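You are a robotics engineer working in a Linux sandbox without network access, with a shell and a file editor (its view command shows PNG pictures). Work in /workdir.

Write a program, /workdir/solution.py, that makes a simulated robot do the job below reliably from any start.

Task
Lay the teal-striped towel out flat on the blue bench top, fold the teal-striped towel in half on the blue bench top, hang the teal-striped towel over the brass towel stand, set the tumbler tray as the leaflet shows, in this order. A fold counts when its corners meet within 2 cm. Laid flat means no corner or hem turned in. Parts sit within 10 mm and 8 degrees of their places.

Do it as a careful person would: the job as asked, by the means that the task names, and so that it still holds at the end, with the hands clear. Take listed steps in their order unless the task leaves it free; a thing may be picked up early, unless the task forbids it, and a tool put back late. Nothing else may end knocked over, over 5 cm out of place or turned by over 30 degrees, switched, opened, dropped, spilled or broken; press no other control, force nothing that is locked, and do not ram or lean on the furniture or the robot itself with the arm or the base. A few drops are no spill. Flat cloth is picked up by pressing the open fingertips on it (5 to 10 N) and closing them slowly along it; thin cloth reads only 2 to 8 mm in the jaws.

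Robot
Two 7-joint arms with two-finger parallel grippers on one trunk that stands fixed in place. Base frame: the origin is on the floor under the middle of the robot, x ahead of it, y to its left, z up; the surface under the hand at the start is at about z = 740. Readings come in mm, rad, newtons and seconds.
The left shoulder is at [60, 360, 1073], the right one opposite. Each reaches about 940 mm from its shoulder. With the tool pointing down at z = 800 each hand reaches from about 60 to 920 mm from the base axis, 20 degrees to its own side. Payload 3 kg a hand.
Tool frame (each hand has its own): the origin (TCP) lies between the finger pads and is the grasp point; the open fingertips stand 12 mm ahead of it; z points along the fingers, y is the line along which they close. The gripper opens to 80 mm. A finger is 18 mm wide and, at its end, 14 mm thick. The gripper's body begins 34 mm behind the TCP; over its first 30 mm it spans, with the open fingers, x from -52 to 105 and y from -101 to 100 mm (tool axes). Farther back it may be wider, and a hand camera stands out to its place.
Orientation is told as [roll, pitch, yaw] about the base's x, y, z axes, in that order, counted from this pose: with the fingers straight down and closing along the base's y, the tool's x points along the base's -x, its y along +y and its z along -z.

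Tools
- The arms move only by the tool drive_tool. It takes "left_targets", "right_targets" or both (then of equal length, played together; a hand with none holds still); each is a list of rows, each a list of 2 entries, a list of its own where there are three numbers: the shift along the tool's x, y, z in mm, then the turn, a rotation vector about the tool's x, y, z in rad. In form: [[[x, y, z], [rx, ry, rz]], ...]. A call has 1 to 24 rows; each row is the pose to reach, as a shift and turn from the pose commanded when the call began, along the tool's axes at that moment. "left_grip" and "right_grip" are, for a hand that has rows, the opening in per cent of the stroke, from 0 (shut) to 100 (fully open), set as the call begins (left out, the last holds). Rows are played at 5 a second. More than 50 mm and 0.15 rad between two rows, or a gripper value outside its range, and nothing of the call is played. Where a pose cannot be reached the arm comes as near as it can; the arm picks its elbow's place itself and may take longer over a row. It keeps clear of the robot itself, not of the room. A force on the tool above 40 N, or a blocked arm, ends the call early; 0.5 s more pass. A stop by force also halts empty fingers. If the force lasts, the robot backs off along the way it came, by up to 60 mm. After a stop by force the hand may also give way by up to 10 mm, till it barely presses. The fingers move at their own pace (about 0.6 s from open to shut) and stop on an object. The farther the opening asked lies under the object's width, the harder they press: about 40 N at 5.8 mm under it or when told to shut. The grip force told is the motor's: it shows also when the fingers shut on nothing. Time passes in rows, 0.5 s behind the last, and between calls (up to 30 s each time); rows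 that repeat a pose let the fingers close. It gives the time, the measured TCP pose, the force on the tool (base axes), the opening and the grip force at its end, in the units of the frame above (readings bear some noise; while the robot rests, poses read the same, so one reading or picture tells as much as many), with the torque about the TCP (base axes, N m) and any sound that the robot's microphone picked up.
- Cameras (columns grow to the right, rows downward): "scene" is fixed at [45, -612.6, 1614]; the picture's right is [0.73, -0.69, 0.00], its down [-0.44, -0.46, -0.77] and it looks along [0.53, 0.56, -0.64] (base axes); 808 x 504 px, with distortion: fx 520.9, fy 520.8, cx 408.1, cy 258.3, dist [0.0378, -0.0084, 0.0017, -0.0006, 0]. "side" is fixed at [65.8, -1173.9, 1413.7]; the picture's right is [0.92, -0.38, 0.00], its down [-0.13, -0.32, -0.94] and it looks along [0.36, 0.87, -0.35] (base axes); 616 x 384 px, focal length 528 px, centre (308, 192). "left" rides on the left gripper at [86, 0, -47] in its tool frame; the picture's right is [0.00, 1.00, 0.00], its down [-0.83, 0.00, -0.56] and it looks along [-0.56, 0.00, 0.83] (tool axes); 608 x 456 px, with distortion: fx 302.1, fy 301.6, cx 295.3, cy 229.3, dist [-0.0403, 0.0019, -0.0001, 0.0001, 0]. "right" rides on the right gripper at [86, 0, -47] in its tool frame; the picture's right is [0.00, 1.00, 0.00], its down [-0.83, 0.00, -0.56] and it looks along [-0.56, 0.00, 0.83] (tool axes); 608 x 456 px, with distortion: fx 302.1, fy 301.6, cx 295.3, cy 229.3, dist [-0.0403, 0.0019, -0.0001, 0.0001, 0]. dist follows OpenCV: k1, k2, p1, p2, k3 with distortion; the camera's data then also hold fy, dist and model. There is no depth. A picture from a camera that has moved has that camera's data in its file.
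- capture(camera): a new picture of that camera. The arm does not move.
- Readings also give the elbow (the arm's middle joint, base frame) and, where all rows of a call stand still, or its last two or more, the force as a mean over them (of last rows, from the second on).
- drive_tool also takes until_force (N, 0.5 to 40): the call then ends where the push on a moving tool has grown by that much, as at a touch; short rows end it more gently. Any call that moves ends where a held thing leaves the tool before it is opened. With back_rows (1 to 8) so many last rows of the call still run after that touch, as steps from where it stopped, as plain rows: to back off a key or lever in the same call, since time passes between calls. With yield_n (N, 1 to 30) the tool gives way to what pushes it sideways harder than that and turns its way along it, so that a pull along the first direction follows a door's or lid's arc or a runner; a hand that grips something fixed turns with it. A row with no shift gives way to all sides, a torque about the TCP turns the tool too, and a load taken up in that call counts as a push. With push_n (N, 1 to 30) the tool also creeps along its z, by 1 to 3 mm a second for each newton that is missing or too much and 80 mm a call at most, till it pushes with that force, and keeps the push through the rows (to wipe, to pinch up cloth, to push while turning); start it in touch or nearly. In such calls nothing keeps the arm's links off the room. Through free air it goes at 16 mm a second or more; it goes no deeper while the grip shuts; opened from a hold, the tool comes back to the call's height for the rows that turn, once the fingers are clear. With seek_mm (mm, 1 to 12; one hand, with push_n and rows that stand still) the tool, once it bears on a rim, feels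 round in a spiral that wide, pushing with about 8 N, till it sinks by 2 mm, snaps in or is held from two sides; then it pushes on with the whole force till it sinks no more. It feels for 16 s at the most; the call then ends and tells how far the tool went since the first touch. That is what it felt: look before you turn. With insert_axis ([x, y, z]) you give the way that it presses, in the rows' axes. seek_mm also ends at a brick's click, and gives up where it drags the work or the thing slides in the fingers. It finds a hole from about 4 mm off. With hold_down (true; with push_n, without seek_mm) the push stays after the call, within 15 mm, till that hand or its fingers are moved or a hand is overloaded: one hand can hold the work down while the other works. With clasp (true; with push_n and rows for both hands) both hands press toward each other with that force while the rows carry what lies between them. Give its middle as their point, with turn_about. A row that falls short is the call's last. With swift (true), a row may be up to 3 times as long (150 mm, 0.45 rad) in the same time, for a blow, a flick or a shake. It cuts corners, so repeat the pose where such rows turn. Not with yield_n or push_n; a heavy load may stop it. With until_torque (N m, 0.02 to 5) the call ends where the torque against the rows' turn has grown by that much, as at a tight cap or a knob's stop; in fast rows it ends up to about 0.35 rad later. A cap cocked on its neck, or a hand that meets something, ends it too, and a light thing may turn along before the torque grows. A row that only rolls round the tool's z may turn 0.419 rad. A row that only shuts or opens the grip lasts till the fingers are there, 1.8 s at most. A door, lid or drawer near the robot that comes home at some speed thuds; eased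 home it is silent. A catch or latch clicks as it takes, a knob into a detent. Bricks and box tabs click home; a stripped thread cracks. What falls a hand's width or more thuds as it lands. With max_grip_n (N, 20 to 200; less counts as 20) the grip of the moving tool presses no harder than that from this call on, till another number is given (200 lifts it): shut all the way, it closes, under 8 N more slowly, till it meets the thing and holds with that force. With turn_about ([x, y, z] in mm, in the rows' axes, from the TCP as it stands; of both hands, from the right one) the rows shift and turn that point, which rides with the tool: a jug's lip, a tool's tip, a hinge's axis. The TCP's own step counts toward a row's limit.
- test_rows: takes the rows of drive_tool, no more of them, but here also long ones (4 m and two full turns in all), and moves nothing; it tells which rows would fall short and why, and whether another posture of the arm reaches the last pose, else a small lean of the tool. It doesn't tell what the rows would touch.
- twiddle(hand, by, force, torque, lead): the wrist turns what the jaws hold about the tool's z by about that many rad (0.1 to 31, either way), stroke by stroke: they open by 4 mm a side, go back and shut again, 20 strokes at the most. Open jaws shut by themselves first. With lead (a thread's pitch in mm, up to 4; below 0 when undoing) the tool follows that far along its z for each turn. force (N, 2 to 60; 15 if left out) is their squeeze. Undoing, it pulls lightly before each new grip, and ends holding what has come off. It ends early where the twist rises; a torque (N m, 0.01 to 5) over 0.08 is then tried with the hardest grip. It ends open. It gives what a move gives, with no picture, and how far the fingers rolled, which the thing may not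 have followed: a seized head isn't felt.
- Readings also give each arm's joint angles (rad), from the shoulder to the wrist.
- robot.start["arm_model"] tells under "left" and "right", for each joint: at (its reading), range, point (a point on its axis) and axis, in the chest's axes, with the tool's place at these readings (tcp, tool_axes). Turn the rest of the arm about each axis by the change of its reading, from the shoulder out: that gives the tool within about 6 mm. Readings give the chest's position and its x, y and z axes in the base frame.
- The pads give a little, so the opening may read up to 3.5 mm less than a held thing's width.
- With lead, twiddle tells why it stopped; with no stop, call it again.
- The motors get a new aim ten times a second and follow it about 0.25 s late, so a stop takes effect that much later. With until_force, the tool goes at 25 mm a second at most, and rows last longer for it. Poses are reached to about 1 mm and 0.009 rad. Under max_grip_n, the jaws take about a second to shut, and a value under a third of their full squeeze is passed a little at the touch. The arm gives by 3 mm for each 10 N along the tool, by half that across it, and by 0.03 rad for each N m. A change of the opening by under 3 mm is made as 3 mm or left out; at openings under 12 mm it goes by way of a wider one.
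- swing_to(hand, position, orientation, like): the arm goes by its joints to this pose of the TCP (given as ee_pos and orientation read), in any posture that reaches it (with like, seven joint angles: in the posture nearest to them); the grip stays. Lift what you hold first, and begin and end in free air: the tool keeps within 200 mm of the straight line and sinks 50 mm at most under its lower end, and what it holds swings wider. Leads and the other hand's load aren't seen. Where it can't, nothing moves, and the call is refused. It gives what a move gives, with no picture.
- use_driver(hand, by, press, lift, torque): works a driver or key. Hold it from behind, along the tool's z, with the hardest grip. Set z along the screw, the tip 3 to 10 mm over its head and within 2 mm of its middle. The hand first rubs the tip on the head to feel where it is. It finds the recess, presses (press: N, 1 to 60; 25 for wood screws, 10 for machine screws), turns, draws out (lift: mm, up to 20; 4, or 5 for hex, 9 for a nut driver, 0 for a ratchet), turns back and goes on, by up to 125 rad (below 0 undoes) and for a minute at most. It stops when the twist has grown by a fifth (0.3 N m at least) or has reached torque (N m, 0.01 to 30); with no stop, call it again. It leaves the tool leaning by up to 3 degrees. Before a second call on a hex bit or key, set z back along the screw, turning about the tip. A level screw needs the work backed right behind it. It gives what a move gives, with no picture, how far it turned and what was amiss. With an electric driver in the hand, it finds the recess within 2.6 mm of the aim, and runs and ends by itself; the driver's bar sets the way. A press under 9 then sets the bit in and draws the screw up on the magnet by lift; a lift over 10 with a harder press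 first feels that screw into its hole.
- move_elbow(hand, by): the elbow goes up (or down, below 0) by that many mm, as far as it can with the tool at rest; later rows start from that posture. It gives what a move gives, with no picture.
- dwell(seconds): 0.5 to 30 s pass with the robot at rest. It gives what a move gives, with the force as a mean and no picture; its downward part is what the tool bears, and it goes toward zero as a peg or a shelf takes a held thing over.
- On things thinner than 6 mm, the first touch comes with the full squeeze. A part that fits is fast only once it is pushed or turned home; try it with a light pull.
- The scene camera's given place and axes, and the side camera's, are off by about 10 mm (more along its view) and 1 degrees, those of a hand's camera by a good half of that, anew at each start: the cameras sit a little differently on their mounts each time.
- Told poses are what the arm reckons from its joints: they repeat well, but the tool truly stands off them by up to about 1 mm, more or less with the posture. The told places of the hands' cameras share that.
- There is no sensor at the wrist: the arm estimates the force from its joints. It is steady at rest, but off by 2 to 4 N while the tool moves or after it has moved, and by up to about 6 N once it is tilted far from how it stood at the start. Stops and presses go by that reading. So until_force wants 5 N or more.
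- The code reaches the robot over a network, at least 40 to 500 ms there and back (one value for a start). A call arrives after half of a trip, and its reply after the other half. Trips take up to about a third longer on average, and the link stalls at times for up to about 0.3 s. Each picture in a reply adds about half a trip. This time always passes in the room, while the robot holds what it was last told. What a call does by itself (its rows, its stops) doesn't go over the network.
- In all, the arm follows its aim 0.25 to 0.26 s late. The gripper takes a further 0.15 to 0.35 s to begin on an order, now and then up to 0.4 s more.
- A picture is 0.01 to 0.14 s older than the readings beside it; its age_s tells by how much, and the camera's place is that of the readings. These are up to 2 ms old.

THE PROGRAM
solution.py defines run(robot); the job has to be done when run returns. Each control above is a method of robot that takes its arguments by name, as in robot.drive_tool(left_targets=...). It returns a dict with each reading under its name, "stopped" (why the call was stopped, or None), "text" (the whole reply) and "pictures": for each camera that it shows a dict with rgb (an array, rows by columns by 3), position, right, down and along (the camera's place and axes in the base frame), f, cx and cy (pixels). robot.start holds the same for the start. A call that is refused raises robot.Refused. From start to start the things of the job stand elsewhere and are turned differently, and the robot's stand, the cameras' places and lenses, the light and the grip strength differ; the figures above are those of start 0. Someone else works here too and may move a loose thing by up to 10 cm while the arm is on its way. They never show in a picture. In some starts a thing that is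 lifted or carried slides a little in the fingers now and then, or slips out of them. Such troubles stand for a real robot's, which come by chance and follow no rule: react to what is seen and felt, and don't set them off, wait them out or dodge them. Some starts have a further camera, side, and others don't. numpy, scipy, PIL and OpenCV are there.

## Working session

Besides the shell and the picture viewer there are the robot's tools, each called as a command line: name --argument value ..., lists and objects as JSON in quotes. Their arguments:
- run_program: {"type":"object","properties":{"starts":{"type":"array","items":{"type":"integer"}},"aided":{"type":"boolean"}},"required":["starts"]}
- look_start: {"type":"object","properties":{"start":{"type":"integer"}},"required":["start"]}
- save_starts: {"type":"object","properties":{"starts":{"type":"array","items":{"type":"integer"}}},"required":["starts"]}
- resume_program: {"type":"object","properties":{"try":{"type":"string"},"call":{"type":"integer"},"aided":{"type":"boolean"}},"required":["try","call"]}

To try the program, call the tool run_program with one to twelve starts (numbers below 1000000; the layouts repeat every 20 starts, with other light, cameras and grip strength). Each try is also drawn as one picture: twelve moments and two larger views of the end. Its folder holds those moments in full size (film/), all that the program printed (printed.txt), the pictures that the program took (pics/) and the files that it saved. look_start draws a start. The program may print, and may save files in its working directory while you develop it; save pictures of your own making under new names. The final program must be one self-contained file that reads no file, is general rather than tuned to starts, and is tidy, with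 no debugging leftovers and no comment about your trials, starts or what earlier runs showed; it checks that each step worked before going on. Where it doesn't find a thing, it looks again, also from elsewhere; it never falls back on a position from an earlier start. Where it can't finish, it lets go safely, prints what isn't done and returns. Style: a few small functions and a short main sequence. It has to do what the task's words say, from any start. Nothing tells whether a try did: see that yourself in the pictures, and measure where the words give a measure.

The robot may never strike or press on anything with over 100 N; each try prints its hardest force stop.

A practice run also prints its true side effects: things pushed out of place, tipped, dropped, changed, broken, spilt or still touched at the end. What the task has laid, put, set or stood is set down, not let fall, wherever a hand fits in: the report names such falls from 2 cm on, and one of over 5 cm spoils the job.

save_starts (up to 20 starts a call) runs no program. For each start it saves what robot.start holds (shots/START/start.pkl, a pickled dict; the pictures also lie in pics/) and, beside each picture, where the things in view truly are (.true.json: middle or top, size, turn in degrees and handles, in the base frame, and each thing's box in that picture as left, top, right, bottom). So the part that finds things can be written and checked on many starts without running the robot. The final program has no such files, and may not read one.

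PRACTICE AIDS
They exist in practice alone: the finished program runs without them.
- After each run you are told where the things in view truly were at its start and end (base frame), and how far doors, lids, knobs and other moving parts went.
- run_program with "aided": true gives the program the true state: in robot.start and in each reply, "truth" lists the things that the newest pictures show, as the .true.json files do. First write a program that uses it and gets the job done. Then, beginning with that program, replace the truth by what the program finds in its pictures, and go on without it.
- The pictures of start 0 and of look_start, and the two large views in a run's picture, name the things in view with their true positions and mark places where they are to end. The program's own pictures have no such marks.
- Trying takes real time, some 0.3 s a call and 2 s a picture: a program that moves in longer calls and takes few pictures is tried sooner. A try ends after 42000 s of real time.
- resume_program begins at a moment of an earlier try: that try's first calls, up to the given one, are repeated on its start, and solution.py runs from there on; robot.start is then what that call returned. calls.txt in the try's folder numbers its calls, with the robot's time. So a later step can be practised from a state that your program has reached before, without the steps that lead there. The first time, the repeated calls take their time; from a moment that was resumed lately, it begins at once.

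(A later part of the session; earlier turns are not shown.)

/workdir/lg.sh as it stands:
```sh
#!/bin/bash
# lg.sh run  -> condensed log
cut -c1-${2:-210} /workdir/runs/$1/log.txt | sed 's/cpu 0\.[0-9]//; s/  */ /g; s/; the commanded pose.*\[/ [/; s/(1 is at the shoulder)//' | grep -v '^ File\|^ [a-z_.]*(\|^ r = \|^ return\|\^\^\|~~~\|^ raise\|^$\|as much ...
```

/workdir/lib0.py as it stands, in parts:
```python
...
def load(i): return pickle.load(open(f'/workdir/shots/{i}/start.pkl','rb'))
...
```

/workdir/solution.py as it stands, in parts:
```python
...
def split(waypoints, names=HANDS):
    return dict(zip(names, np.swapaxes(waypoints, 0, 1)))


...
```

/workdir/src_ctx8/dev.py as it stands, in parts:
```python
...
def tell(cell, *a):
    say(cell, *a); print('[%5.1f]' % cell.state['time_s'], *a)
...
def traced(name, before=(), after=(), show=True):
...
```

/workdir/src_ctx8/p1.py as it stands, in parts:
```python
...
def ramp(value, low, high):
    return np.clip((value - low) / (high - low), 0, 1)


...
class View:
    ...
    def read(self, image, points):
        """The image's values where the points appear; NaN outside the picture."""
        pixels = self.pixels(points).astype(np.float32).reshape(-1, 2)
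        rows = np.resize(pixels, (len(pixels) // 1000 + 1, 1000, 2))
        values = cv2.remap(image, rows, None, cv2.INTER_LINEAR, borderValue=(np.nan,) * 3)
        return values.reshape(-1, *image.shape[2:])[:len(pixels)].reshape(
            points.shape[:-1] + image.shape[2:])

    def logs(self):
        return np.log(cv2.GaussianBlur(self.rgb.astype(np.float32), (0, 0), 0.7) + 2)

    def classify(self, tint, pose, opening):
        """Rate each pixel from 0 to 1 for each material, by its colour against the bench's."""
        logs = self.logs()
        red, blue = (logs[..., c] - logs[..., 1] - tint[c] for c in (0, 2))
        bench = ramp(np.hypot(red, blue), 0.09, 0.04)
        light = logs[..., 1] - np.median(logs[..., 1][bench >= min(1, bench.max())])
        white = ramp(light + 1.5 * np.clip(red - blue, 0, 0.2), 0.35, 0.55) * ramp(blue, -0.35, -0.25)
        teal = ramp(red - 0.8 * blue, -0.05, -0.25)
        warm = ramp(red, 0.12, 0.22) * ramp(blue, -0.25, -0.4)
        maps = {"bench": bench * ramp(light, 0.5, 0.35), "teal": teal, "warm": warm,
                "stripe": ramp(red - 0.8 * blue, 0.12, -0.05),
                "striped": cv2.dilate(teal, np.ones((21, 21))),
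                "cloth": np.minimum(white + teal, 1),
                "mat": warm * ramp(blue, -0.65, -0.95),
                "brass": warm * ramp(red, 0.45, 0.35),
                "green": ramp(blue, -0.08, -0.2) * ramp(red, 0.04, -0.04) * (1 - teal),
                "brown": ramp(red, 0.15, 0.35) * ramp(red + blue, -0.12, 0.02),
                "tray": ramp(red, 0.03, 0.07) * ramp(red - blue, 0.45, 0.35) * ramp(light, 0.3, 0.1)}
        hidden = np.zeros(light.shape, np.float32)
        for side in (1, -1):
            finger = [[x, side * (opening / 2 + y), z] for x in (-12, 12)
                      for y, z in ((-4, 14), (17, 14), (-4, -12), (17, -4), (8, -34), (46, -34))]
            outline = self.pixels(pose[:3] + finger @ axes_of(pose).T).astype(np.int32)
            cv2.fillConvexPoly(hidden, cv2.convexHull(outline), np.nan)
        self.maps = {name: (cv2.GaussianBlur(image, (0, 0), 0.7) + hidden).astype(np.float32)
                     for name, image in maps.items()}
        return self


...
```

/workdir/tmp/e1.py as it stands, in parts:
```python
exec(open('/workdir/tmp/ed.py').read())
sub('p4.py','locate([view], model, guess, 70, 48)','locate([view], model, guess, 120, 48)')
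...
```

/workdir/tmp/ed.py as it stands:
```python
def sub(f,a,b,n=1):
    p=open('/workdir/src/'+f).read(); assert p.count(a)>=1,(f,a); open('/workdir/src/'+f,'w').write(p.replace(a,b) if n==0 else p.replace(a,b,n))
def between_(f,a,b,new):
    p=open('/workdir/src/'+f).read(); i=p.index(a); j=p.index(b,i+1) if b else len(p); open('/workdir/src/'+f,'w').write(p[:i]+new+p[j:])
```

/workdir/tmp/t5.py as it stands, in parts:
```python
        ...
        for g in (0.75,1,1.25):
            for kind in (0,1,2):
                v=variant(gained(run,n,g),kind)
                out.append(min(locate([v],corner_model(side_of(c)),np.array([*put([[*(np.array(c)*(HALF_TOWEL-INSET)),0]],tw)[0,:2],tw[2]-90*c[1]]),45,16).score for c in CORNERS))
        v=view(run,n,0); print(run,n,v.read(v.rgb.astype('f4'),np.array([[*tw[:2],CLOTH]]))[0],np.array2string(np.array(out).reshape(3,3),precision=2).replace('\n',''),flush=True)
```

```bash
cd /workdir && python3 - <<'EOF'
exec(open('/workdir/tmp/ed.py').read())
sub('p1.py','''        teal = ramp(red - 0.8 * blue, -0.05, -0.25)
''','''        teal = ramp(red - 0.8 * blue, -0.05, -0.25) * ramp(logs[..., 0], np.log(245), np.log(215))
        darker = cv2.morphologyEx(logs[..., 0], cv2.MORPH_BLACKHAT, np.ones((41, 41)))
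''')
sub('p1.py','''"stripe": ramp(red - 0.8 * blue, 0.12, -0.05),''','''"stripe": ramp(red - 0.8 * blue, 0.12, -0.05) * ramp(darker, 0.03, 0.15),''')
EOF
sed -i 's/for kind in (0,1,2)/for kind in (0,)/; s/reshape(3,3)/reshape(3,1)/' tmp/t5.py; python3 tmp/t5.py; cat tmp/t3.py; python3 tmp/t3.py | tail -50
```

```text
049_start203 57 [211.1 211.5 202.4] [[0.78] [0.78] [0.78]]
049_start206 81 [234.3 222.6 199. ] [[0.78] [0.78] [0.78]]
049_start207 85 [254.7 254.7 229.3] [[0.83] [0.83] [0.83]]
049_start209 62 [212.8 200.  183.1] [[0.56] [0.56] [0.56]]
049_start211 58 [226.3 218.2 202.2] [[0.78] [0.78] [0.79]]
049_start212 71 [240.6 235.8 212.6] [[0.69] [0.69] [0.69]]
049_start213 57 [254.1 254.3 226.2] [[0.87] [0.87] [0.87]]
049_start214 57 [203.8 192.9 176.9] [[0.74] [0.74] [0.74]]
049_start217 57 [242.2 230.1 220.6] [[0.84] [0.84] [0.84]]
049_start218 96 [255. 255. 237.] [[0.72] [0.72] [0.66]]
exec(open('/workdir/tmp/rv.py').read())
def DEBUG(c,*a):
    if float(a[3][:4])>0.5: print('   ',*a)
class R: start={}
ims=[]
for r,n in [('048_start%d'%s,n) for s,n in ((3,99),(3,171),(5,109),(5,205),(6,94),(6,192),(9,120),(11,102),(12,94),(13,100),(13,199),(17,100))]+[('045_start12',118),('045_start6',120),('045_start6',269),('045_start3',90)]:
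    d=st(r); c=Cell(R); c.front=d['front']; c.places=d['places']; t=time.time(); v=view(r,n,0)
    print(r,n); e=find_long_edge(c,v)
    im,to=ortho(v,np.array([d['front']+190,d['places']['stand'][1]-280]),230,340,1.6)
    for g in e or ():
        cv2.circle(im,to(g.place),4,(0,0,255) if g.opening==36 else (255,0,0),2); cv2.line(im,to(g.place),to(g.place[:2]+50*unit(g.place[2])),(0,0,255),1)
    ims.append(im)
tile(ims,4)
048_start5 205
    edge 1 [ 308.8 -269.1   59.7] 0.93 0.80 0.77 0.96 919 1143
    edge -1 [ 474.1  134.  -105.8] 0.80 0.93 0.87 0.97 1143 919
    edge -1 [ 254.4 -239.2   73.1] 0.71 0.41 0.76 0.94 919 1143
048_start6 94
    edge 1 [227.9 215.8 -68.2] 0.78 0.41 0.96 0.27 747 683
    edge 1 [ 508.5 -122.4  116.9] 0.80 0.83 0.91 0.97 683 747
    edge -1 [262.7 239.2 -52.6] 0.83 0.80 0.77 0.97 747 683
    edge -1 [398.4 155.2 -98. ] 0.61 0.37 0.96 0.84 6 683
048_start6 192
    edge 1 [ 477.  -156.1  106.9] 0.83 0.11 0.91 0.87 1191 89
    edge -1 [ 482.    97.1 -109.7] 0.79 0.35 0.95 0.94 278 1191
048_start9 120
    edge 1 [541.6  44.9 106. ] 0.84 0.78 0.90 0.95 518 501
    edge -1 [ 504.6  303.2 -105.8] 0.83 0.30 0.99 0.94 155 518
    edge -1 [301.4 401.3 -35.7] 0.78 0.85 0.79 0.93 501 518
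048_start11 102
    edge 1 [514.1  57.3 118.7] 0.89 0.35 0.94 0.93 970 1540
    edge -1 [ 499.8  289.  -116.5] 0.90 0.32 0.91 0.98 1540 970
048_start12 94
    edge 1 [564.7  12.4 105.7] 0.92 0.68 0.99 0.94 694 362
    edge -1 [340.5 365.2 -36.5] 0.67 0.92 0.88 0.97 362 694
    edge -1 [ 545.7  234.2 -117.4] 0.66 0.23 0.96 0.99 15 182
048_start13 100
    edge 1 [608.8   9.2 117.8] 0.83 0.31 0.97 0.97 857 578
    edge -1 [ 631.1  246.3 -117.1] 0.84 0.31 0.97 0.95 578 857
048_start13 199
    edge 1 [617.9   7.8 117.7] 0.87 0.27 0.92 0.93 1387 489
    edge -1 [ 622.7  207.7 -120.7] 0.82 0.31 0.94 0.92 489 1387
048_start17 100
    edge 1 [611.1  60.9 132.2] 0.85 0.41 0.96 0.96 1600 451
    edge -1 [ 418.8 -113.4  133.8] 0.94 0.00 0.00 0.08 1600 0
045_start12 118
    edge 1 [382.7 376.  -89.4] 0.65 0.84 0.73 0.97 231 1351
    edge 1 [579.9 -70.8  84.1] 0.88 0.89 0.82 0.97 1351 1113
    edge -1 [606.3 368.3 -90. ] 0.89 0.88 0.84 0.98 1113 1351
    edge -1 [381.8 -63.7  90.8] 0.84 0.66 0.93 0.98 1351 231
045_start6 120
    edge 1 [279.4 165.9 -89. ] 0.76 0.56 0.89 0.96 1176 719
    edge -1 [ 288.9 -266.9   91.4] 0.56 0.76 0.87 0.95 719 1176
045_start6 269
    edge 1 [251.  161.6 -73.1] 0.61 0.87 0.88 0.95 232 1091
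    edge 1 [ 465.6 -279.4   85.9] 0.85 0.83 0.79 0.97 1091 1147
    edge 1 [ 331.7 -271.8  104.1] 0.52 0.48 0.92 0.97 1091 232
    edge -1 [485.7 158.7 -89.8] 0.83 0.85 0.82 0.96 1147 1091
    edge -1 [ 296.7 -277.2   94.6] 0.87 0.62 0.92 0.96 1091 232
045_start3 90
    edge 1 [724.9  -0.6  81.4] 0.74 0.00 0.00 0.11 463 0
    edge 1 [605.   82.8  27.4] 0.56 0.00 0.00 0.04 513 0
    edge -1 [603.9  85.1  40.1] 0.64 0.00 0.00 0.04 513 0
```

```bash
cd /workdir && cat > src/t.py <<'EOF'
for n in 'plan_flat pinch slide trail spread put_down lay_down untuck smooth take_any_end take_near_edge hem_shift plan_fold pick_up set_down lay_mat stand_up'.split(): traced(n)
_set_tray = set_tray
def set_tray(cell):
    tell(cell, 'towel done', cell.lifts, cell.setbacks); _set_tray(cell); tell(cell, 'tray done', cell.setbacks)
EOF
cp src/t.py src/t_job.py; ./make.sh src/dev.py src/t.py; cp solution.py tmp/sol_054.py
```

```text
1651 solution.py
```

run_program --starts '[300,301,302,304,305,308,310,311,315,316,318,329]'

```text
start 300: the program ran to its end; ended at 338 s after 266 calls; force stops 0; side effects: none; picture: runs/054_start300/film.png
truly, at the start (base frame, mm): 
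truly, at the end (base frame, mm): teal-striped towel middle [511.0, 411.0, 913.0], its own corners [[656.0, 433.0, 860.0], [365.0, 429.0, 867.0], [366.0, 419.0, 844.0], [659.0, 428.0, 851.0]], 13% lying open; blue bench top top [615.0, 20.0, 740.0], turned -90.0 degrees; tumbler tray middle [405.0, -219.0, 744.0], turned -82.0 degrees; round mat middle [412.0, -265.0, 749.0], turned 117.0 degrees; tooth glass middle [399.0, -171.0, 795.0], turned -117.0 degrees; round mat middle [399.0, -173.0, 749.0], turned 117.0 degrees; tooth glass middle [413.0, -262.0, 795.0], turned -59.0 degrees
[218.8] towel done ['first'] 0
[332.8] tray done 0
The job is done.

start 301: the program ran to its end; ended at 709 s after 478 calls; force stops 0; side effects: none; picture: runs/054_start301/film.png
truly, at the start (base frame, mm): 
truly, at the end (base frame, mm): teal-striped towel middle [604.0, 410.0, 913.0], its own corners [[753.0, 431.0, 869.0], [461.0, 426.0, 870.0], [461.0, 425.0, 848.0], [753.0, 417.0, 858.0]], 13% lying open; blue bench top top [715.0, 20.0, 740.0], turned -90.0 degrees; tumbler tray middle [480.0, -163.0, 744.0], turned 84.0 degrees; round mat middle [476.0, -210.0, 749.0], turned 117.0 degrees; tooth glass middle [484.0, -114.0, 795.0], turned -70.0 degrees; round mat middle [485.0, -116.0, 749.0], turned 117.0 degrees; tooth glass middle [476.0, -207.0, 795.0], turned -67.0 degrees
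[200.3] SETBACK a corner of the hem stays turned in fold_step>fold_over>lay_lower_half
[222.9] SETBACK the towel's hem was not found fold_step>find_hem
[227.1] SETBACK the towel's hem was not found fold_step>find_hem
[227.1] SETBACK the towel's hem was not found towel_steps>persist
[569.4] towel done ['first', 'diagonal', 'edge'] 4
[695.2] tray done 4
The job is done.

start 302: the program ran to its end; ended at 370 s after 287 calls; force stops 0; side effects: none; picture: runs/054_start302/film.png
truly, at the start (base frame, mm): 
truly, at the end (base frame, mm): teal-striped towel middle [564.0, 361.0, 913.0], its own corners [[708.0, 382.0, 860.0], [416.0, 378.0, 867.0], [418.0, 362.0, 847.0], [712.0, 377.0, 848.0]], 12% lying open; blue bench top top [665.0, -30.0, 740.0], turned -90.0 degrees; tumbler tray middle [426.0, -336.0, 744.0], turned 80.0 degrees; round mat middle [417.0, -383.0, 749.0], turned 117.0 degrees; tooth glass middle [436.0, -289.0, 795.0], turned -88.0 degrees; round mat middle [433.0, -288.0, 749.0], turned -57.0 degrees; tooth glass middle [420.0, -381.0, 795.0], turned -51.0 degrees
[197.6] towel done ['first'] 0
[263.1] SETBACK the fingers missed the green glass_step>pick_up
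[366.2] tray done 1
The job is done.

start 304: the program ran to its end; ended at 406 s after 264 calls; force stops 0; side effects: none; picture: runs/054_start304/film.png
truly, at the start (base frame, mm): 
truly, at the end (base frame, mm): teal-striped towel middle [562.0, 461.0, 913.0], its own corners [[708.0, 485.0, 866.0], [417.0, 477.0, 872.0], [417.0, 472.0, 847.0], [709.0, 480.0, 854.0]], 14% lying open; blue bench top top [665.0, 70.0, 740.0], turned -90.0 degrees; tumbler tray middle [430.0, -276.0, 744.0], turned 83.0 degrees; round mat middle [426.0, -325.0, 749.0], turned 116.0 degrees; tooth glass middle [436.0, -230.0, 795.0], turned -73.0 degrees; round mat middle [436.0, -230.0, 749.0], turned 116.0 degrees; tooth glass middle [427.0, -323.0, 795.0], turned -117.0 degrees
[237.5] towel done ['first'] 0
[391.7] tray done 0
The job is done.

start 305: the program ran to its end; ended at 582 s after 418 calls; force stops 3, the hardest at 40 N; side effects: none; picture: runs/054_start305/film.png
truly, at the start (base frame, mm): 
truly, at the end (base frame, mm): teal-striped towel middle [465.0, 261.0, 913.0], its own corners [[608.0, 282.0, 858.0], [322.0, 277.0, 868.0], [318.0, 272.0, 844.0], [612.0, 276.0, 847.0]], 12% lying open; blue bench top top [565.0, -130.0, 740.0], turned -90.0 degrees; tumbler tray middle [319.0, -377.0, 744.0], turned -95.0 degrees; round mat middle [315.0, -423.0, 749.0], turned 132.0 degrees; tooth glass middle [325.0, -332.0, 795.0], turned -65.0 degrees; round mat middle [326.0, -332.0, 749.0], turned 101.0 degrees; tooth glass middle [319.0, -424.0, 795.0], turned -55.0 degrees; coaster rack middle [450.0, -353.0, 757.0], turned -59.0 degrees
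[ 90.7] SETBACK there is no room to slide it flat_step>touch_up>smooth>slide>go>choose
[101.8] SETBACK there is no room to slide it flat_step>touch_up>smooth>slide>go>choose
[111.5] SETBACK there is no room to slide it flat_step>touch_up>smooth>slide>go>choose
[121.2] SETBACK there is no room to slide it flat_step>touch_up>smooth>slide>go>choose
[132.3] SETBACK there is no room to slide it flat_step>touch_up>smooth>slide>go>choose
[132.3] SETBACK there is no room to slide it towel_steps>persist
[184.0] SETBACK an arm did not reach its pose flat_step>sweep_off>move
[340.5] towel done ['first', 'edge'] 7
[423.5] SETBACK stopped in row 5 (right hand): the force on the tool passed its limit at 40 N (the readings are from after the stop); th mat_step>slide>press>move
[440.2] SETBACK stopped in row 5 (right hand): the force on the tool passed its limit at 40 N (the readings are from after the stop); th mat_step>slide>press>move
[458.8] SETBACK stopped in row 5 (right hand): the force on the tool passed its limit at 40 N (the readings are from after the stop); th mat_step>slide>press>move
[575.1] tray done 10
The job is done.

start 308: the program ran to its end; ended at 397 s after 265 calls; force stops 0; side effects: none; picture: runs/054_start308/film.png
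truly, at the start (base frame, mm): 
truly, at the end (base frame, mm): 
[237.9] towel done ['first'] 0
[332.8] SETBACK stopped in row 4 (right hand): the held thing left the tool; the commanded pose is now the measured one glass_step>set_down>go>move
[356.5] SETBACK there is no room to take the green glass_step>stand_up>hover_over>go>choose
[372.8] SETBACK there is no room to take the green glass_step>stand_up>hover_over>go>choose
[384.1] SETBACK there is no room to take the green glass_step>stand_up>hover_over>go>choose
[395.7] SETBACK there is no room to take the green glass_step>stand_up>hover_over>go>choose
Not done: set the tumbler tray (there is no room to take the green).

start 310: the program ran to its end; ended at 569 s after 326 calls; force stops 0; side effects: none; picture: runs/054_start310/film.png
truly, at the start (base frame, mm): 
truly, at the end (base frame, mm): teal-striped towel middle [460.0, 261.0, 913.0], its own corners [[606.0, 283.0, 859.0], [314.0, 278.0, 865.0], [315.0, 274.0, 845.0], [607.0, 275.0, 850.0]], 13% lying open; blue bench top top [565.0, -130.0, 740.0], turned -90.0 degrees; tumbler tray middle [309.0, -570.0, 744.0], turned 106.0 degrees; round mat middle [323.0, -618.0, 749.0], turned 116.0 degrees; tooth glass middle [296.0, -525.0, 795.0], turned -79.0 degrees; round mat middle [297.0, -528.0, 749.0], turned 115.0 degrees; tooth glass middle [322.0, -614.0, 795.0], turned -48.0 degrees; coaster rack middle [533.0, -372.0, 757.0], turned -83.0 degrees
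[186.4] SETBACK there is no room to pinch the towel fold_step>pinch>go>choose
[362.9] towel done ['first'] 1
[560.8] tray done 1
The job is done.

start 311: the program ran to its end; ended at 379 s after 1060 calls; force stops 0; side effects: none; picture: runs/054_start311/film.png
truly, at the start (base frame, mm): 
truly, at the end (base frame, mm): 
[152.0] SETBACK there is no room to fold the towel fold_step>fold_over>lay_lower_half>plan_fold>choose
[178.4] SETBACK there is no room to look at the towel fold_step>find_hem>overview>go>choose
[195.3] SETBACK there is no room to look at the towel fold_step>find_hem>overview>go>choose
[195.3] SETBACK there is no room to look at the towel towel_steps>persist
[213.3] SETBACK there is no room to look at the towel flat_step>overview>go>choose
[230.5] SETBACK there is no room to look at the towel flat_step>overview>go>choose
[247.8] SETBACK there is no room to look at the towel flat_step>overview>go>choose
[265.1] SETBACK there is no room to look at the towel flat_step>overview>go>choose
[282.3] SETBACK there is no room to look at the towel flat_step>overview>go>choose
[282.3] SETBACK there is no room to look at the towel towel_steps>persist
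[300.5] SETBACK there is no room to look at the towel flat_step>overview>go>choose
[317.9] SETBACK there is no room to look at the towel flat_step>overview>go>choose
[335.1] SETBACK there is no room to look at the towel flat_step>overview>go>choose
[352.5] SETBACK there is no room to look at the towel flat_step>overview>go>choose
[369.8] SETBACK there is no room to look at the towel flat_step>overview>go>choose
[369.8] SETBACK there is no room to look at the towel towel_steps>persist
Not done: lay the towel flat, fold it and hang it; set the tumbler tray (there is no room to look at the towel).

start 315: the program ran to its end; ended at 378 s after 278 calls; force stops 0; side effects: none; picture: runs/054_start315/film.png
truly, at the start (base frame, mm): 
truly, at the end (base frame, mm): teal-striped towel middle [565.0, 361.0, 913.0], its own corners [[710.0, 386.0, 861.0], [417.0, 379.0, 870.0], [420.0, 373.0, 847.0], [714.0, 377.0, 852.0]], 13% lying open; blue bench top top [665.0, -30.0, 740.0], turned -90.0 degrees; tumbler tray middle [424.0, -278.0, 744.0], turned -78.0 degrees; round mat middle [434.0, -326.0, 749.0], turned 114.0 degrees; tooth glass middle [418.0, -231.0, 795.0], turned -116.0 degrees; round mat middle [413.0, -229.0, 749.0], turned 117.0 degrees; tooth glass middle [437.0, -321.0, 795.0], turned -68.0 degrees; coaster rack middle [625.0, -316.0, 757.0], turned -97.0 degrees
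[ 33.0] SETBACK stopped in row 3 (left hand): the held thing left the tool; the commanded pose is now the measured one flat_step>take_near_edge>move
[224.2] towel done ['first'] 1
[373.2] tray done 1
The job is done.

start 316: the program ran to its end; ended at 366 s after 281 calls; force stops 0; side effects: none; picture: runs/054_start316/film.png
truly, at the start (base frame, mm): 
truly, at the end (base frame, mm): teal-striped towel middle [511.0, 411.0, 913.0], its own corners [[657.0, 432.0, 865.0], [368.0, 429.0, 869.0], [365.0, 425.0, 848.0], [659.0, 426.0, 855.0]], 13% lying open; blue bench top top [615.0, 20.0, 740.0], turned -90.0 degrees; tumbler tray middle [382.0, -366.0, 744.0], turned -107.0 degrees; round mat middle [367.0, -413.0, 749.0], turned 115.0 degrees; tooth glass middle [397.0, -320.0, 795.0], turned -61.0 degrees; round mat middle [396.0, -323.0, 749.0], turned 115.0 degrees; tooth glass middle [368.0, -409.0, 795.0], turned -98.0 degrees
[234.5] towel done ['first'] 0
[361.6] tray done 0
The job is done.

start 318: the program ran to its end; ended at 472 s after 333 calls; force stops 0; side effects: none; picture: runs/054_start318/film.png
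truly, at the start (base frame, mm): 
truly, at the end (base frame, mm): teal-striped towel middle [509.0, 411.0, 913.0], its own corners [[656.0, 434.0, 864.0], [365.0, 427.0, 865.0], [368.0, 423.0, 842.0], [662.0, 428.0, 854.0]], 13% lying open; blue bench top top [615.0, 20.0, 740.0], turned -90.0 degrees; tumbler tray middle [386.0, -281.0, 744.0], turned -102.0 degrees; round mat middle [378.0, -329.0, 749.0], turned 114.0 degrees; tooth glass middle [398.0, -234.0, 795.0], turned -53.0 degrees; round mat middle [396.0, -234.0, 749.0], turned -57.0 degrees; tooth glass middle [379.0, -327.0, 795.0], turned -80.0 degrees
[149.9] SETBACK there is no room to pinch the towel fold_step>pinch>go>choose
[304.1] towel done ['first'] 1
[463.8] tray done 1
The job is done.

start 329: the program ran to its end; ended at 451 s after 325 calls; force stops 0; side effects: none; picture: runs/054_start329/film.png
truly, at the start (base frame, mm): 
truly, at the end (base frame, mm): 
[162.9] SETBACK there is no room to fold the towel fold_step>fold_over>lay_lower_half>plan_fold>choose
[237.2] SETBACK there is no room to fold the towel fold_step>fold_over>lay_lower_half>plan_fold>choose
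[296.7] SETBACK there is no room to fold the towel fold_step>fold_over>lay_lower_half>plan_fold>choose
[309.3] SETBACK there is no room to fold the towel towel_steps>persist
[337.3] SETBACK there is no room to slide it flat_step>touch_up>smooth>slide>go>choose
[347.0] SETBACK there is no room to slide it flat_step>touch_up>smooth>slide>go>choose
[356.4] SETBACK there is no room to slide it flat_step>touch_up>smooth>slide>go>choose
[367.3] SETBACK there is no room to pinch the towel flat_step>pinch>go>choose
[376.5] SETBACK there is no room to slide it flat_step>touch_up>smooth>slide>go>choose
[376.5] SETBACK there is no room to slide it towel_steps>persist
[387.5] SETBACK there is no room to slide it flat_step>touch_up>smooth>slide>go>choose
[417.3] SETBACK there is no room to slide it flat_step>touch_up>smooth>slide>go>choose
[426.6] SETBACK there is no room to slide it flat_step>touch_up>smooth>slide>go>choose
[438.0] SETBACK there is no room to slide it flat_step>touch_up>smooth>slide>go>choose
[448.5] SETBACK there is no room to pinch the towel flat_step>pinch>go>choose
[448.5] SETBACK there is no room to pinch the towel towel_steps>persist
Not done: lay the towel flat, fold it and hang it; set the tumbler tray (there is no room to pinch the towel).
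```

```bash
cd /workdir; ./lg.sh 054_start311 230 | grep -v locate | awk '/pinch left/{c++} c>=2' | cut -c1-200 | awk '!s[substr($0,1,70)]++' | head -30; echo; ./lg.sh 054_start329 230 | grep -v locate | cut -c1-200 | awk '!s[substr($0,1,70)]++' | head -70
```

```text
[136.7] pinch left L [282. 42. 756. -0. 0. -3.] 4.4 R [ 420. -450. 1120. 0. 0. 32.] 79.9 
[152.0] pinch right L [282. 43. 799. -30. 0. -3.] 4.4 R [523. 34. 757. 0. 10. 179.] 4.1 
 no reach: left hand would fall short: row 11 (row 11: the arm would meet the robot's body; short by 53.0 mm and 0.0 rad; another posture of the arm reaches the last pose)
[152.0] SETBACK there is no room to fold the towel fold_step>fold_over>lay_lower_half>plan_fold>choose
[152.0] Traceback (most recent call last):
 if step(cell, *args):
 lower = lay_lower_half(cell)
 hem = plan_fold(cell)
 lambda place: cell.reaches(split(turn_path(cell, place) + path(place))), "fold the towel")
<run_path>.OutOfReach: there is no room to fold the towel
 [157.6] posture driv left [260. 43. 773.] [-30. 0. -3.] off 137 [0.2, 0.6, 0.4, 2.9, -0.5, -0.6, 0.9]
[158.5] put_down L [259. 43. 807. -30. 0. -3.] 44.2 R [500. 33. 804. 0. 10. 179.] 44.2 
[158.5] lay_down L [259. 43. 807. -30. 0. -3.] 44.2 R [500. 33. 804. 0. 10. 179.] 44.2 
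 no reach: left hand would fall short: row 1, 2 (row 1: joint 7 at its end ; short by 127.0 mm and 0.279 rad; another posture of the arm reaches the last pose)
 no reach: left hand would fall short: row 2, 3 (row 2: joint 7 at its end ; short by 129.0 mm and 0.279 rad; another posture of the arm reaches the last pose)
 no reach: left hand would fall short: row 1, 2, 3 (row 1: joint 7 at its end ; short by 32.0 mm and 0.0 rad; another posture of the arm reaches the last pose)
 no reach: left hand would fall short: row 2, 3, 4 (row 2: joint 7 at its end ; short by 118.0 mm and 0.349 rad; another posture of the arm reaches the last pose)
 no reach: left hand would fall short: row 1, 2, 3, 4 (row 1: joint 7 at its end ; short by 32.0 mm and 0.0 rad; another posture of the arm reaches the last pose)
[178.4] SETBACK there is no room to look at the towel fold_step>find_hem>overview>go>choose
[178.4] Traceback (most recent call last):
 near, far = find_hem(cell)
 view = overview(cell, guess, 420)
 way = choose(ways, lambda way: self.clearance(hand, between(way, 25), opening, without),
 usable, what, enough)
<run_path>.OutOfReach: there is no room to look at the towel
[178.4] lay_down L [261. 63. 888. -31. 0. -3.] 66.3 R [ 420. -450. 1121. 0. 0. 32.] 79.9 
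[195.3] SETBACK there is no room to look at the towel fold_step>find_hem>overview>go>choose
[195.3] Traceback (most recent call last):
[195.3] lay_down L [261. 63. 889. -31. 0. -3.] 66.3 R [ 420. -450. 1120. 0. 0. 32.] 79.9 
[195.3] SETBACK there is no room to look at the towel towel_steps>persist

[ 10.8] CHECKPOINT survey
[ 20.8] flat [0.64, 0.79, 0.74, 0.5] [355. 228. 353. 355.] [343. 194. 373. -18. 538. 211. 488. 140.]
[ 20.8] edge 1 [344. 198. -96.] 0.58 0.14 0.36 0.41 482 0
[ 20.8] edge 1 [ 528. 214. -123.] 0.40 0.23 0.87 0.93 147 69
[ 20.8] edge 1 [488. 136. 54.] 0.37 0.00 0.00 0.35 147 0
[ 20.8] edge 1 [382. -20. 114.] 0.37 0.00 0.00 0.05 126 0
[ 20.8] edge -1 [ 538. 210. -112.] 0.60 0.00 0.36 0.24 147 0
[ 20.8] edge -1 [404. 209. -95.] 0.47 0.16 0.36 0.45 482 2
[ 20.8] edge -1 [373. -19. 96.] 0.69 0.00 0.00 0.03 126 0
[ 20.8] edge -1 [334. 98. 106.] 0.36 0.00 0.00 0.07 482 0
[ 20.8] plan_flat first [438. 169. 0.] L [ 335. 150. 1134. -0. 9. -0.] 0.0 R [ 420. -450. 1120. -0. 0. 33.] 80.0 
[ 40.2] pinch left L [ 340. 188. 759. 0. -0. -109.] 7.0 R [ 420. -450. 1120. -0. 0. 33.] 80.0 
[ 58.2] pinch right L [373. 314. 828. -0. 0. -90.] 6.2 R [374. -14. 756. 0. -0. 82.] 4.7 
[ 58.2] take_near_edge L [373. 314. 828. -0. 0. -90.] 6.2 R [374. -14. 756. 0. -0. 82.] 4.7 
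[ 73.8] spread L [334. 388. 774. 0. 45. -90.] 6.2 R [336. -48. 772. -0. 0. 90.] 4.3 
[ 85.0] flat [0.83, 0.92, 0.81, 0.7] [20. 20. 7. 19.] [284. 388. 316. -31. 533. 423. 569. -12.]
[ 85.0] blunt [8. 8. 2. 6.]
[ 94.8] slide left L [327. 364. 844. -0. 30. -40.] 0.0 R [ 422. -450. 1120. 0. -0. 33.] 80.0 
[ 94.8] smooth left L [327. 364. 844. -0. 30. -40.] 0.0 R [ 422. -450. 1120. 0. -0. 33.] 80.0 
[ 99.4] flat [0.78, 0.93, 0.79, 0.72] [ 7. 10. 10. 4.] [285. 414. 309. -24. 535. 422. 566. -13.]
[ 99.4] blunt [5. 8. 3. 6.]
[110.0] slide right L [ 381. 191. 1133. 0. 9. 0.] 0.0 R [302. -38. 855. 0. 0. 65.] 0.0 
[110.0] smooth right L [ 381. 191. 1133. 0. 9. 0.] 0.0 R [302. -38. 855. 0. 0. 65.] 0.0 
[115.3] flat [0.82, 0.92, 0.79, 0.7] [3. 0. 1. 3.] [279. 404. 303. -36. 535. 423. 562. -17.]
[115.3] blunt [7. 7. 0. 4.]
[115.3] CHECKPOINT flat
[120.7] hem_shift [-35. 80.] L [ 396. 34. 1085. 0. 9. -0.] 0.0 R [ 419. -450. 1120. 0. 0. 33.] 79.6 
[131.6] slide left L [387. 167. 852. 0. 0. -65.] 70.2 R [ 419. -450. 1120. 0. 0. 33.] 79.6 
[136.2] hem_shift L [ 361. 115. 1087. 0. 9. -0.] 0.0 R [ 420. -450. 1120. -0. 0. 32.] 79.6 
[147.0] pinch left L [287. 34. 756. 0. -0. 10.] 4.3 R [ 420. -450. 1120. -0. 0. 32.] 79.6 
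[162.9] pinch right L [286. 34. 800. -30. -0. 10.] 4.3 R [526. 56. 757. -0. 10. 190.] 4.3 
 no reach: left hand would fall short: row 11 (row 11: the arm would meet the robot's body; short by 58.0 mm and 0.0 rad; another posture of the arm reaches the last pose)
[162.9] SETBACK there is no room to fold the towel fold_step>fold_over>lay_lower_half>plan_fold>choose
[162.9] Traceback (most recent call last):
 if step(cell, *args):
 lower = lay_lower_half(cell)
 hem = plan_fold(cell)
 lambda place: cell.reaches(split(turn_path(cell, place) + path(place))), "fold the towel")
<run_path>.OutOfReach: there is no room to fold the towel
 [166.2] posture driv left [287. 33. 789.] [-30. -0. 10.] off 134 [0.1, 0.6, 0.7, 2.9, -0.0, -0.6, 0.8]
 [168.0] posture driv left [287. 34. 789.] [-30. 0. 10.] off 136 [0.1, 0.6, 0.7, 2.9, -0.0, -0.6, 0.8]
 [183.3] posture driv left [ 411. 105. 1088.] [-0. 16. 0.] off 193 [-1.2, 0.7, 2.0, 2.2, -0.4, 1.4, 1.0]
[187.0] hem_shift [-7. 40.] L [ 411. 105. 1088. -0. 16. -0.] 0.0 R [ 420. -450. 1119. 0. 0. 33.] 80.0 
[197.6] slide left L [385. 173. 853. -0. 0. -65.] 69.8 R [ 421. -450. 1119. 0. 0. 33.] 80.0 
[202.7] hem_shift L [ 406. 122. 1087. 0. 16. 0.] 0.0 R [ 420. -450. 1120. 0. 0. 33.] 80.0 
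[215.1] pinch left L [289. 38. 756. -0. 0. 10.] 4.3 R [ 420. -450. 1120. 0. 0. 33.] 80.0 
[237.2] pinch right L [288. 38. 798. -30. 0. 10.] 4.3 R [527. 63. 757. -0. 10. 211.] 6.2 
[237.2] SETBACK there is no room to fold the towel fold_step>fold_over>lay_lower_half>plan_fold>choose
[237.2] Traceback (most recent call last):
 [241.2] posture driv left [289. 38. 788.] [-30. 0. 10.] off 151 [0.0, 0.6, 0.7, 2.9, 0.0, -0.6, 0.7]
 [242.9] posture driv left [289. 38. 788.] [-30. 0. 10.] off 151 [0.0, 0.6, 0.7, 2.9, 0.0, -0.6, 0.7]
 [258.1] posture driv left [ 325. 117. 1080.] [-0. 2. 0.] off 185 [-1.5, 0.8, 2.4, 2.6, -0.5, 1.3, 1.2]
[262.8] hem_shift L [ 326. 118. 1079. 0. 2. 0.] 0.0 R [ 418. -450. 1120. 0. 0. 32.] 80.0 
[274.4] pinch left L [292. 5. 756. 0. 0. 8.] 4.3 R [ 418. -449. 1120. 0. 0. 32.] 80.0 
[296.7] pinch right L [292. 6. 799. -30. 0. 8.] 4.3 R [533. 38. 756. -0. 1. 213.] 7.4 
[296.7] SETBACK there is no room to fold the towel fold_step>fold_over>lay_lower_half>plan_fold>choose
[296.7] Traceback (most recent call last):
 [302.2] posture driv left [284. 5. 774.] [-30. 0. 8.] off 132 [0.2, 0.6, 0.6, 2.8, -0.0, -0.6, 0.8]
[309.3] SETBACK there is no room to fold the towel towel_steps>persist
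[309.3] Traceback (most recent call last):
<run_path>.Setback: there is no room to fold the towel
[309.3] lay_down L [281. 25. 848. -30. 1. 8.] 65.9 R [520. 37. 849. -0. 0. 213.] 65.9 
 no reach: right hand would fall short: row 2 (row 2: joint 2, 7 at its end ; short by 121.0 mm and 2.129 rad; another posture of the arm reaches the last pose)
 [329.0] posture driv left [ 374. 246. 1137.] [-0. 16. 0.] off 237 [-1.6, 1.0, 2.3, 2.4, -0.5, 1.7, 0.9]
[333.5] flat [0.77, 0.93, 0.79, 0.71] [49. 24. 43. 49.] [279. 404. 288. -12. 536. 423. 543. 26.]
[333.5] blunt [ 8. 4. 3. 10.]
[337.3] SETBACK there is no room to slide it flat_step>touch_up>smooth>slide>go>choose
[337.3] Traceback (most recent call last):
 for inside in (0, 15, 30)], 0)
 way = cell.go(hand, ways, opening, "slide it", ["tray", "mat"], 10)
```

```bash
cd /workdir && for s in 310 318; do echo == $s; ./lg.sh 054_start$s 230 | awk '/CHECKPOINT flat/{c++} c>=1' | awk '/CHECKPOINT fold/{exit} {print}' | cut -c1-190 | grep -v 'locate\|Traceback\|^ [a-z]* *[a-z]*[ =(].*[^0-9.]$' | awk '!s[substr($0,1,70)]++' | head -32; done; for s in runs/054_*; do echo $s $(awk '/CHECKPOINT flat/{c++} /CHECKPOINT fold/{exit} c>=1' $s/log.txt | grep -o 'left .* off [-0-9]*' | grep -o 'off.*' | tr -d 'of\n' | cut -c1-100); done
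```

```text
== 310
[118.6] CHECKPOINT flat
[124.1] hem_shift [-14. 60.] L [ 438. -204. 1086. 0. 9. 0.] 0.0 R [ 420. -450. 1120. -0. -0. 32.] 80.1 
[135.5] slide left L [456. -91. 852. 0. 1. -65.] 69.6 R [ 421. -450. 1120. 0. -0. 32.] 80.1 
[140.7] hem_shift L [ 424. -142. 1086. 0. 9. -0.] 0.0 R [ 420. -450. 1120. -0. 0. 33.] 80.1 
[153.1] pinch left L [ 334. -210. 757. -0. -1. 2.] 4.5 R [ 419. -450. 1120. -0. 0. 33.] 80.1 
[186.4] SETBACK there is no room to pinch the towel fold_step>pinch>go>choose
 usable, what, enough)
<run_path>.OutOfReach: there is no room to pinch the towel
[193.2] put_down L [ 312. -210. 806. -30. -0. 2.] 44.4 R [ 421. -450. 1120. 0. 0. 32.] 36.0 
[193.2] lay_down L [ 312. -210. 806. -30. -0. 2.] 44.4 R [ 421. -450. 1120. 0. 0. 32.] 36.0 
[205.1] hem_shift [-0. 60.] L [ 469. -152. 1087. 0. 16. 0.] 0.0 R [ 420. -451. 1120. 0. 0. 32.] 80.1 
[216.7] slide left L [448. -79. 851. -0. 0. -65.] 70.3 R [ 420. -451. 1120. 0. 0. 32.] 80.1 
[222.5] hem_shift L [ 455. -130. 1088. 0. 16. 0.] 0.0 R [ 420. -450. 1120. -0. -0. 32.] 80.1 
[235.0] pinch left L [ 322. -186. 757. -0. -0. -1.] 3.8 R [ 420. -450. 1120. 0. -0. 32.] 80.1 
[254.6] pinch right L [ 322. -186. 798. -30. 0. -1.] 3.8 R [ 556. -218. 757. -1. 10. 175.] 5.2 
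[254.6] plan_fold [280. -32. 0.] L [ 322. -186. 798. -30. 0. -1.] 3.8 R [ 556. -218. 757. -1. 10. 175.] 5.2 
[274.6] lower [280. -32. 0.] [283. -30. -1.] [5. 3.] 259.0
[281.7] released False False
[292.7] fold error [-5. 0. -1. -4.] [283. -30. -1.]
== 318
[ 96.4] CHECKPOINT flat
[100.4] hem_shift [-0. 60.] L [ 411. -47. 1086. 0. 9. -0.] 0.0 R [ 420. -451. 1120. 0. -0. 32.] 79.9 
[110.1] slide left L [442. 64. 852. 0. 0. -65.] 69.6 R [ 420. -451. 1120. 0. -0. 32.] 79.9 
[114.0] hem_shift L [ 411. 14. 1087. -0. 9. 0.] 0.0 R [ 420. -450. 1120. 0. -0. 32.] 79.9 
[123.7] pinch left L [322. -53. 756. -0. 0. 3.] 4.6 R [ 420. -450. 1120. 0. -0. 32.] 79.9 
[149.9] SETBACK there is no room to pinch the towel fold_step>pinch>go>choose
 usable, what, enough)
<run_path>.OutOfReach: there is no room to pinch the towel
[154.7] put_down L [300. -51. 806. -30. 0. 3.] 44.6 R [ 420. -450. 1120. -0. -0. 33.] 36.0 
[154.7] lay_down L [300. -51. 806. -30. 0. 3.] 44.6 R [ 420. -450. 1120. -0. -0. 33.] 36.0 
 [162.7] posture driv left [ 455. 5. 1086.] [-0. 16. -0.] off 182 [-0.7, 0.7, 1.6, 1.9, -0.5, 1.5, 1.1]
[166.0] hem_shift [-0. 60.] L [ 455. 5. 1085. -0. 17. -0.] 0.0 R [ 420. -450. 1120. 0. 0. 32.] 79.9 
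[176.1] slide left L [434. 84. 853. 0. 0. -65.] 70.0 R [ 420. -450. 1120. 0. 0. 32.] 79.9 
[180.4] hem_shift L [ 444. 33. 1087. 0. 16. 0.] 0.0 R [ 420. -450. 1120. -0. 0. 33.] 79.9 
[190.5] pinch left L [310. -26. 756. 0. -0. -3.] 4.6 R [ 420. -450. 1120. -0. -0. 33.] 79.9 
 [191.9] posture driv left [309. -26. 798.] [-30. 0. -3.] off 143 [0.1, 0.6, 0.6, 2.7, -0.4, -0.3, 1.0]
[208.9] pinch right L [310. -25. 798. -30. 0. -3.] 4.6 R [548. -54. 757. -1. 10. 179.] 6.9 
[208.9] plan_fold [296. 75. 0.] L [310. -25. 798. -30. 0. -3.] 4.6 R [548. -54. 757. -1. 10. 179.] 6.9 
 [216.2] posture driv left [ 402. 173. 1208.] [ 0. 0. -77.] off 228 [-1.4, 0.9, 2.3, 2.2, -0.6, 1.7, -0.2]
 [219.2] posture driv left [ 250. 202. 1234.] [ -0. 0. -90.] off 237 [-1.5, 1.2, 2.7, 2.4, -0.4, 1.9, -0.2]
 [222.2] posture driv left [ 413. 202. 1118.] [ -0. 0. -90.] off 266 [-1.4, 1.1, 2.2, 2.4, -0.8, 1.6, -0.4]
 [225.1] posture driv left [571. 201. 981.] [ -0. 0. -90.] off 245 [-1.1, 1.0, 1.6, 2.1, -1.1, 1.3, -0.6]
[230.1] lower [296. 75. 0.] [311. 78. 0.] [2. 3.] 256.0
[236.0] released False False
[245.9] fold error [-7. 1. -4. -7.] [311. 78. 0.]
runs/054_start300 154 245 266 284 261
runs/054_start301 148 150
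runs/054_start302
runs/054_start304 151 242 283 289 261 -164
runs/054_start305
runs/054_start308 -160
runs/054_start310
runs/054_start311 137
runs/054_start315
runs/054_start316 170 208 220 248 225
runs/054_start318 182 143 228 237 266 245
runs/054_start329 134 136 193 151 151 185 132 237
```

```bash
cd /workdir && for s in 310 318; do echo == $s; ./lg.sh 054_start$s 230 | awk '/CHECKPOINT flat/{c++} c>=1' | awk '/SETBACK/{exit} {print}' | cut -c1-170 | tail -12 ; done; python3 - <<'EOF'
exec(open('/workdir/tmp/rv.py').read())
for r in ('054_start310','054_start318'):
    d=pickle.load(open(f'/workdir/runs/{r}/flat.pkl','rb')); print(d['places'],d['front'],d['towel'])
EOF
```

```text
== 310
 locate teal [ 470. -305. 78.] 200 -> [ 340.5 -262.8 88.4] 0.91
 locate teal [ 470. -305. 78.] 200 -> [ 596.9 -264.4 82.4] 0.69
[124.1] hem_shift [-14. 60.] L [ 438. -204. 1086. 0. 9. 0.] 0.0 R [ 420. -450. 1120. -0. -0. 32.] 80.1 
[135.5] slide left L [456. -91. 852. 0. 1. -65.] 69.6 R [ 421. -450. 1120. 0. -0. 32.] 80.1 
 locate teal [ 455. -244. 78.] 200 -> [ 332.5 -209.4 89.1] 0.92
 locate teal [ 455. -244. 78.] 200 -> [ 581.1 -214.4 83. ] 0.75
[140.7] hem_shift L [ 424. -142. 1086. 0. 9. -0.] 0.0 R [ 420. -450. 1120. -0. 0. 33.] 80.1 
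 locate teal [ 332. -209. 89.] 30 -> [ 332.9 -209.8 92.1] 0.98
[153.1] pinch left L [ 334. -210. 757. -0. -1. 2.] 4.5 R [ 419. -450. 1120. -0. 0. 33.] 80.1 
 locate teal [ 581. -214. 83.] 30 -> [ 560.1 -249.1 78.9] 0.98
 locate teal [ 560. -249. 79.] 30 -> [ 562.3 -249.1 80.4] 0.98
 locate teal [ 562. -249. 80.] 30 -> [ 557.1 -261.1 76.9] 0.97
== 318
 locate teal [ 443. -147. 78.] 200 -> [ 311.5 -103.8 85.3] 0.94
 locate teal [ 443. -147. 78.] 200 -> [ 570. -108. 82.9] 0.79
[100.4] hem_shift [-0. 60.] L [ 411. -47. 1086. 0. 9. -0.] 0.0 R [ 420. -451. 1120. 0. -0. 32.] 79.9 
[110.1] slide left L [442. 64. 852. 0. 0. -65.] 69.6 R [ 420. -451. 1120. 0. -0. 32.] 79.9 
 locate teal [442. -86. 78.] 200 -> [318.8 -53.1 86.9] 0.95
 locate teal [442. -86. 78.] 200 -> [565.3 -57.2 81.1] 0.84
[114.0] hem_shift L [ 411. 14. 1087. -0. 9. 0.] 0.0 R [ 420. -450. 1120. 0. -0. 32.] 79.9 
 locate teal [319. -53. 87.] 30 -> [322.2 -51.9 93.4] 0.99
[123.7] pinch left L [322. -53. 756. -0. 0. 3.] 4.6 R [ 420. -450. 1120. 0. -0. 32.] 79.9 
 locate teal [565. -57. 81.] 30 -> [557.8 -80. 83.6] 0.96
 locate teal [558. -80. 84.] 30 -> [559.2 -79.8 83.7] 0.97
 locate teal [559. -80. 84.] 30 -> [554.8 -93.4 88.3] 0.96
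{'leaflet': array([ 672.1, -265.2,   -6.5]), 'stand': array([458.9, 262.7,  -0.6]), 'tray': array([ 310.5, -569.5,  105.3]), 'rack': array([ 531.1, -371.5,    5.5]), 'green': array([ 523.5, -462.6,    0. ]), 'brown': array([ 568.9, -575. ,    0. ])} 216 [474.4 -45.1  -1.5]
{'leaflet': array([686.6, -51.9, -18. ]), 'stand': array([507.1, 410.4,  -0.8]), 'tray': array([ 385.3, -282. ,   78.4]), 'rack': array([ 550.3, -216.4,  -12.5]), 'green': array([ 518.7, -351.6,    0. ]), 'brown': array([ 625.4, -418.4,    0. ])} 266 [447.5 113.1  -1.7]
```

```bash
cd /workdir && for s in 310 318; do awk '$0 ~ /./' runs/054_start$s/calls.txt | awk -v a=$([ $s = 310 ] && echo 153 || echo 123) '{ if (match($0,/[0-9]+\.[0-9]+/)) {t=substr($0,RSTART,RLENGTH)+0; if (t>a && t<a+30) print} }' | cut -c1-100 | grep -v test_rows; done; ls runs/054_start310/pics | grep right | head -20 | tr '\n' ' '; ls runs/054_start318/pics | grep right | head -20| tr '\n' ' '
```

```text
93 153.1 s drive_tool
94 155.0 s drive_tool
96 160.8 s drive_tool
97 161.2 s capture
99 163.9 s drive_tool
100 164.4 s capture
101 166.4 s drive_tool
102 168.7 s drive_tool
103 170.4 s drive_tool
104 176.9 s drive_tool
105 178.5 s drive_tool
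107 180.5 s drive_tool
108 180.9 s capture
93 123.7 s drive_tool
94 125.1 s drive_tool
96 130.0 s drive_tool
97 130.1 s capture
99 131.8 s drive_tool
100 131.9 s capture
101 133.2 s drive_tool
102 135.2 s drive_tool
103 136.4 s drive_tool
104 142.7 s drive_tool
105 144.0 s drive_tool
107 145.2 s drive_tool
108 145.3 s capture
109 147.2 s drive_tool
110 149.9 s swing_to
111 150.1 s capture
112 150.2 s capture
113 150.4 s capture
114 152.3 s drive_tool
000_right.json 000_right.png 002_right.json 002_right.png 005_right.json 005_right.png 009_right.json 009_right.png 013_right.json 013_right.png 036_right.json 036_right.png 040_right.json 040_right.png 120_right.json 120_right.png 124_right.json 124_right.png 134_right.json 134_right.png 000_right.json 000_right.png 002_right.json 002_right.png 005_right.json 005_right.png 009_right.json 009_right.png 012_right.json 012_right.png 035_right.json 035_right.png 038_right.json 038_right.png 117_right.json 117_right.png 120_right.json 120_right.png 129_right.json 129_right.png 
```

```bash
cd /workdir && ls runs/054_start310/pics | grep png | tr '\n' ' ' | cut -c1-1500; python3 - <<'EOF'
import cv2,glob,numpy as np,os
fs=[f for s in (310,318) for f in sorted(glob.glob(f'/workdir/runs/054_start{s}/pics/*_right.png'))[7:10]]
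print(fs)
ims=[cv2.imread(f) for f in fs]
cv2.imwrite('/workdir/tmp/s.png',cv2.resize(np.vstack([np.hstack(ims[:3]),np.hstack(ims[3:])]),None,fx=.8,fy=.8))
EOF
```

```text
000_left.png 000_right.png 000_scene.png 000_side.png 001_left.png 002_right.png 004_left.png 005_right.png 008_left.png 009_right.png 012_left.png 013_right.png 014_side.png 021_left.png 026_left.png 036_right.png 040_right.png 060_left.png 074_left.png 087_left.png 088_side.png 094_left.png 107_left.png 111_left.png 120_right.png 124_right.png 134_right.png 137_side.png 138_left.png 139_right.png 152_left.png 164_left.png 167_left.png 177_right.png 191_left.png 192_right.png 196_left.png 197_right.png 203_left.png 204_side.png 209_left.png 212_left.png 220_right.png 239_left.png 240_side.png 246_right.png 249_right.png 266_right.png 269_right.png 272_right.png 275_right.png 291_right.png 294_right.png 298_right.png 301_right.png 315_right.png 318_right.png 321_right.png 324_right.png 328_right.png 331_right.png 345_right.png 348_right.png 351_right.png 354_right.png 357_right.png 361_right.png 364_right.png 367_right.png 372_left.png 
['/workdir/runs/054_start310/pics/120_right.png', '/workdir/runs/054_start310/pics/124_right.png', '/workdir/runs/054_start310/pics/134_right.png', '/workdir/runs/054_start318/pics/117_right.png', '/workdir/runs/054_start318/pics/120_right.png', '/workdir/runs/054_start318/pics/129_right.png']
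```

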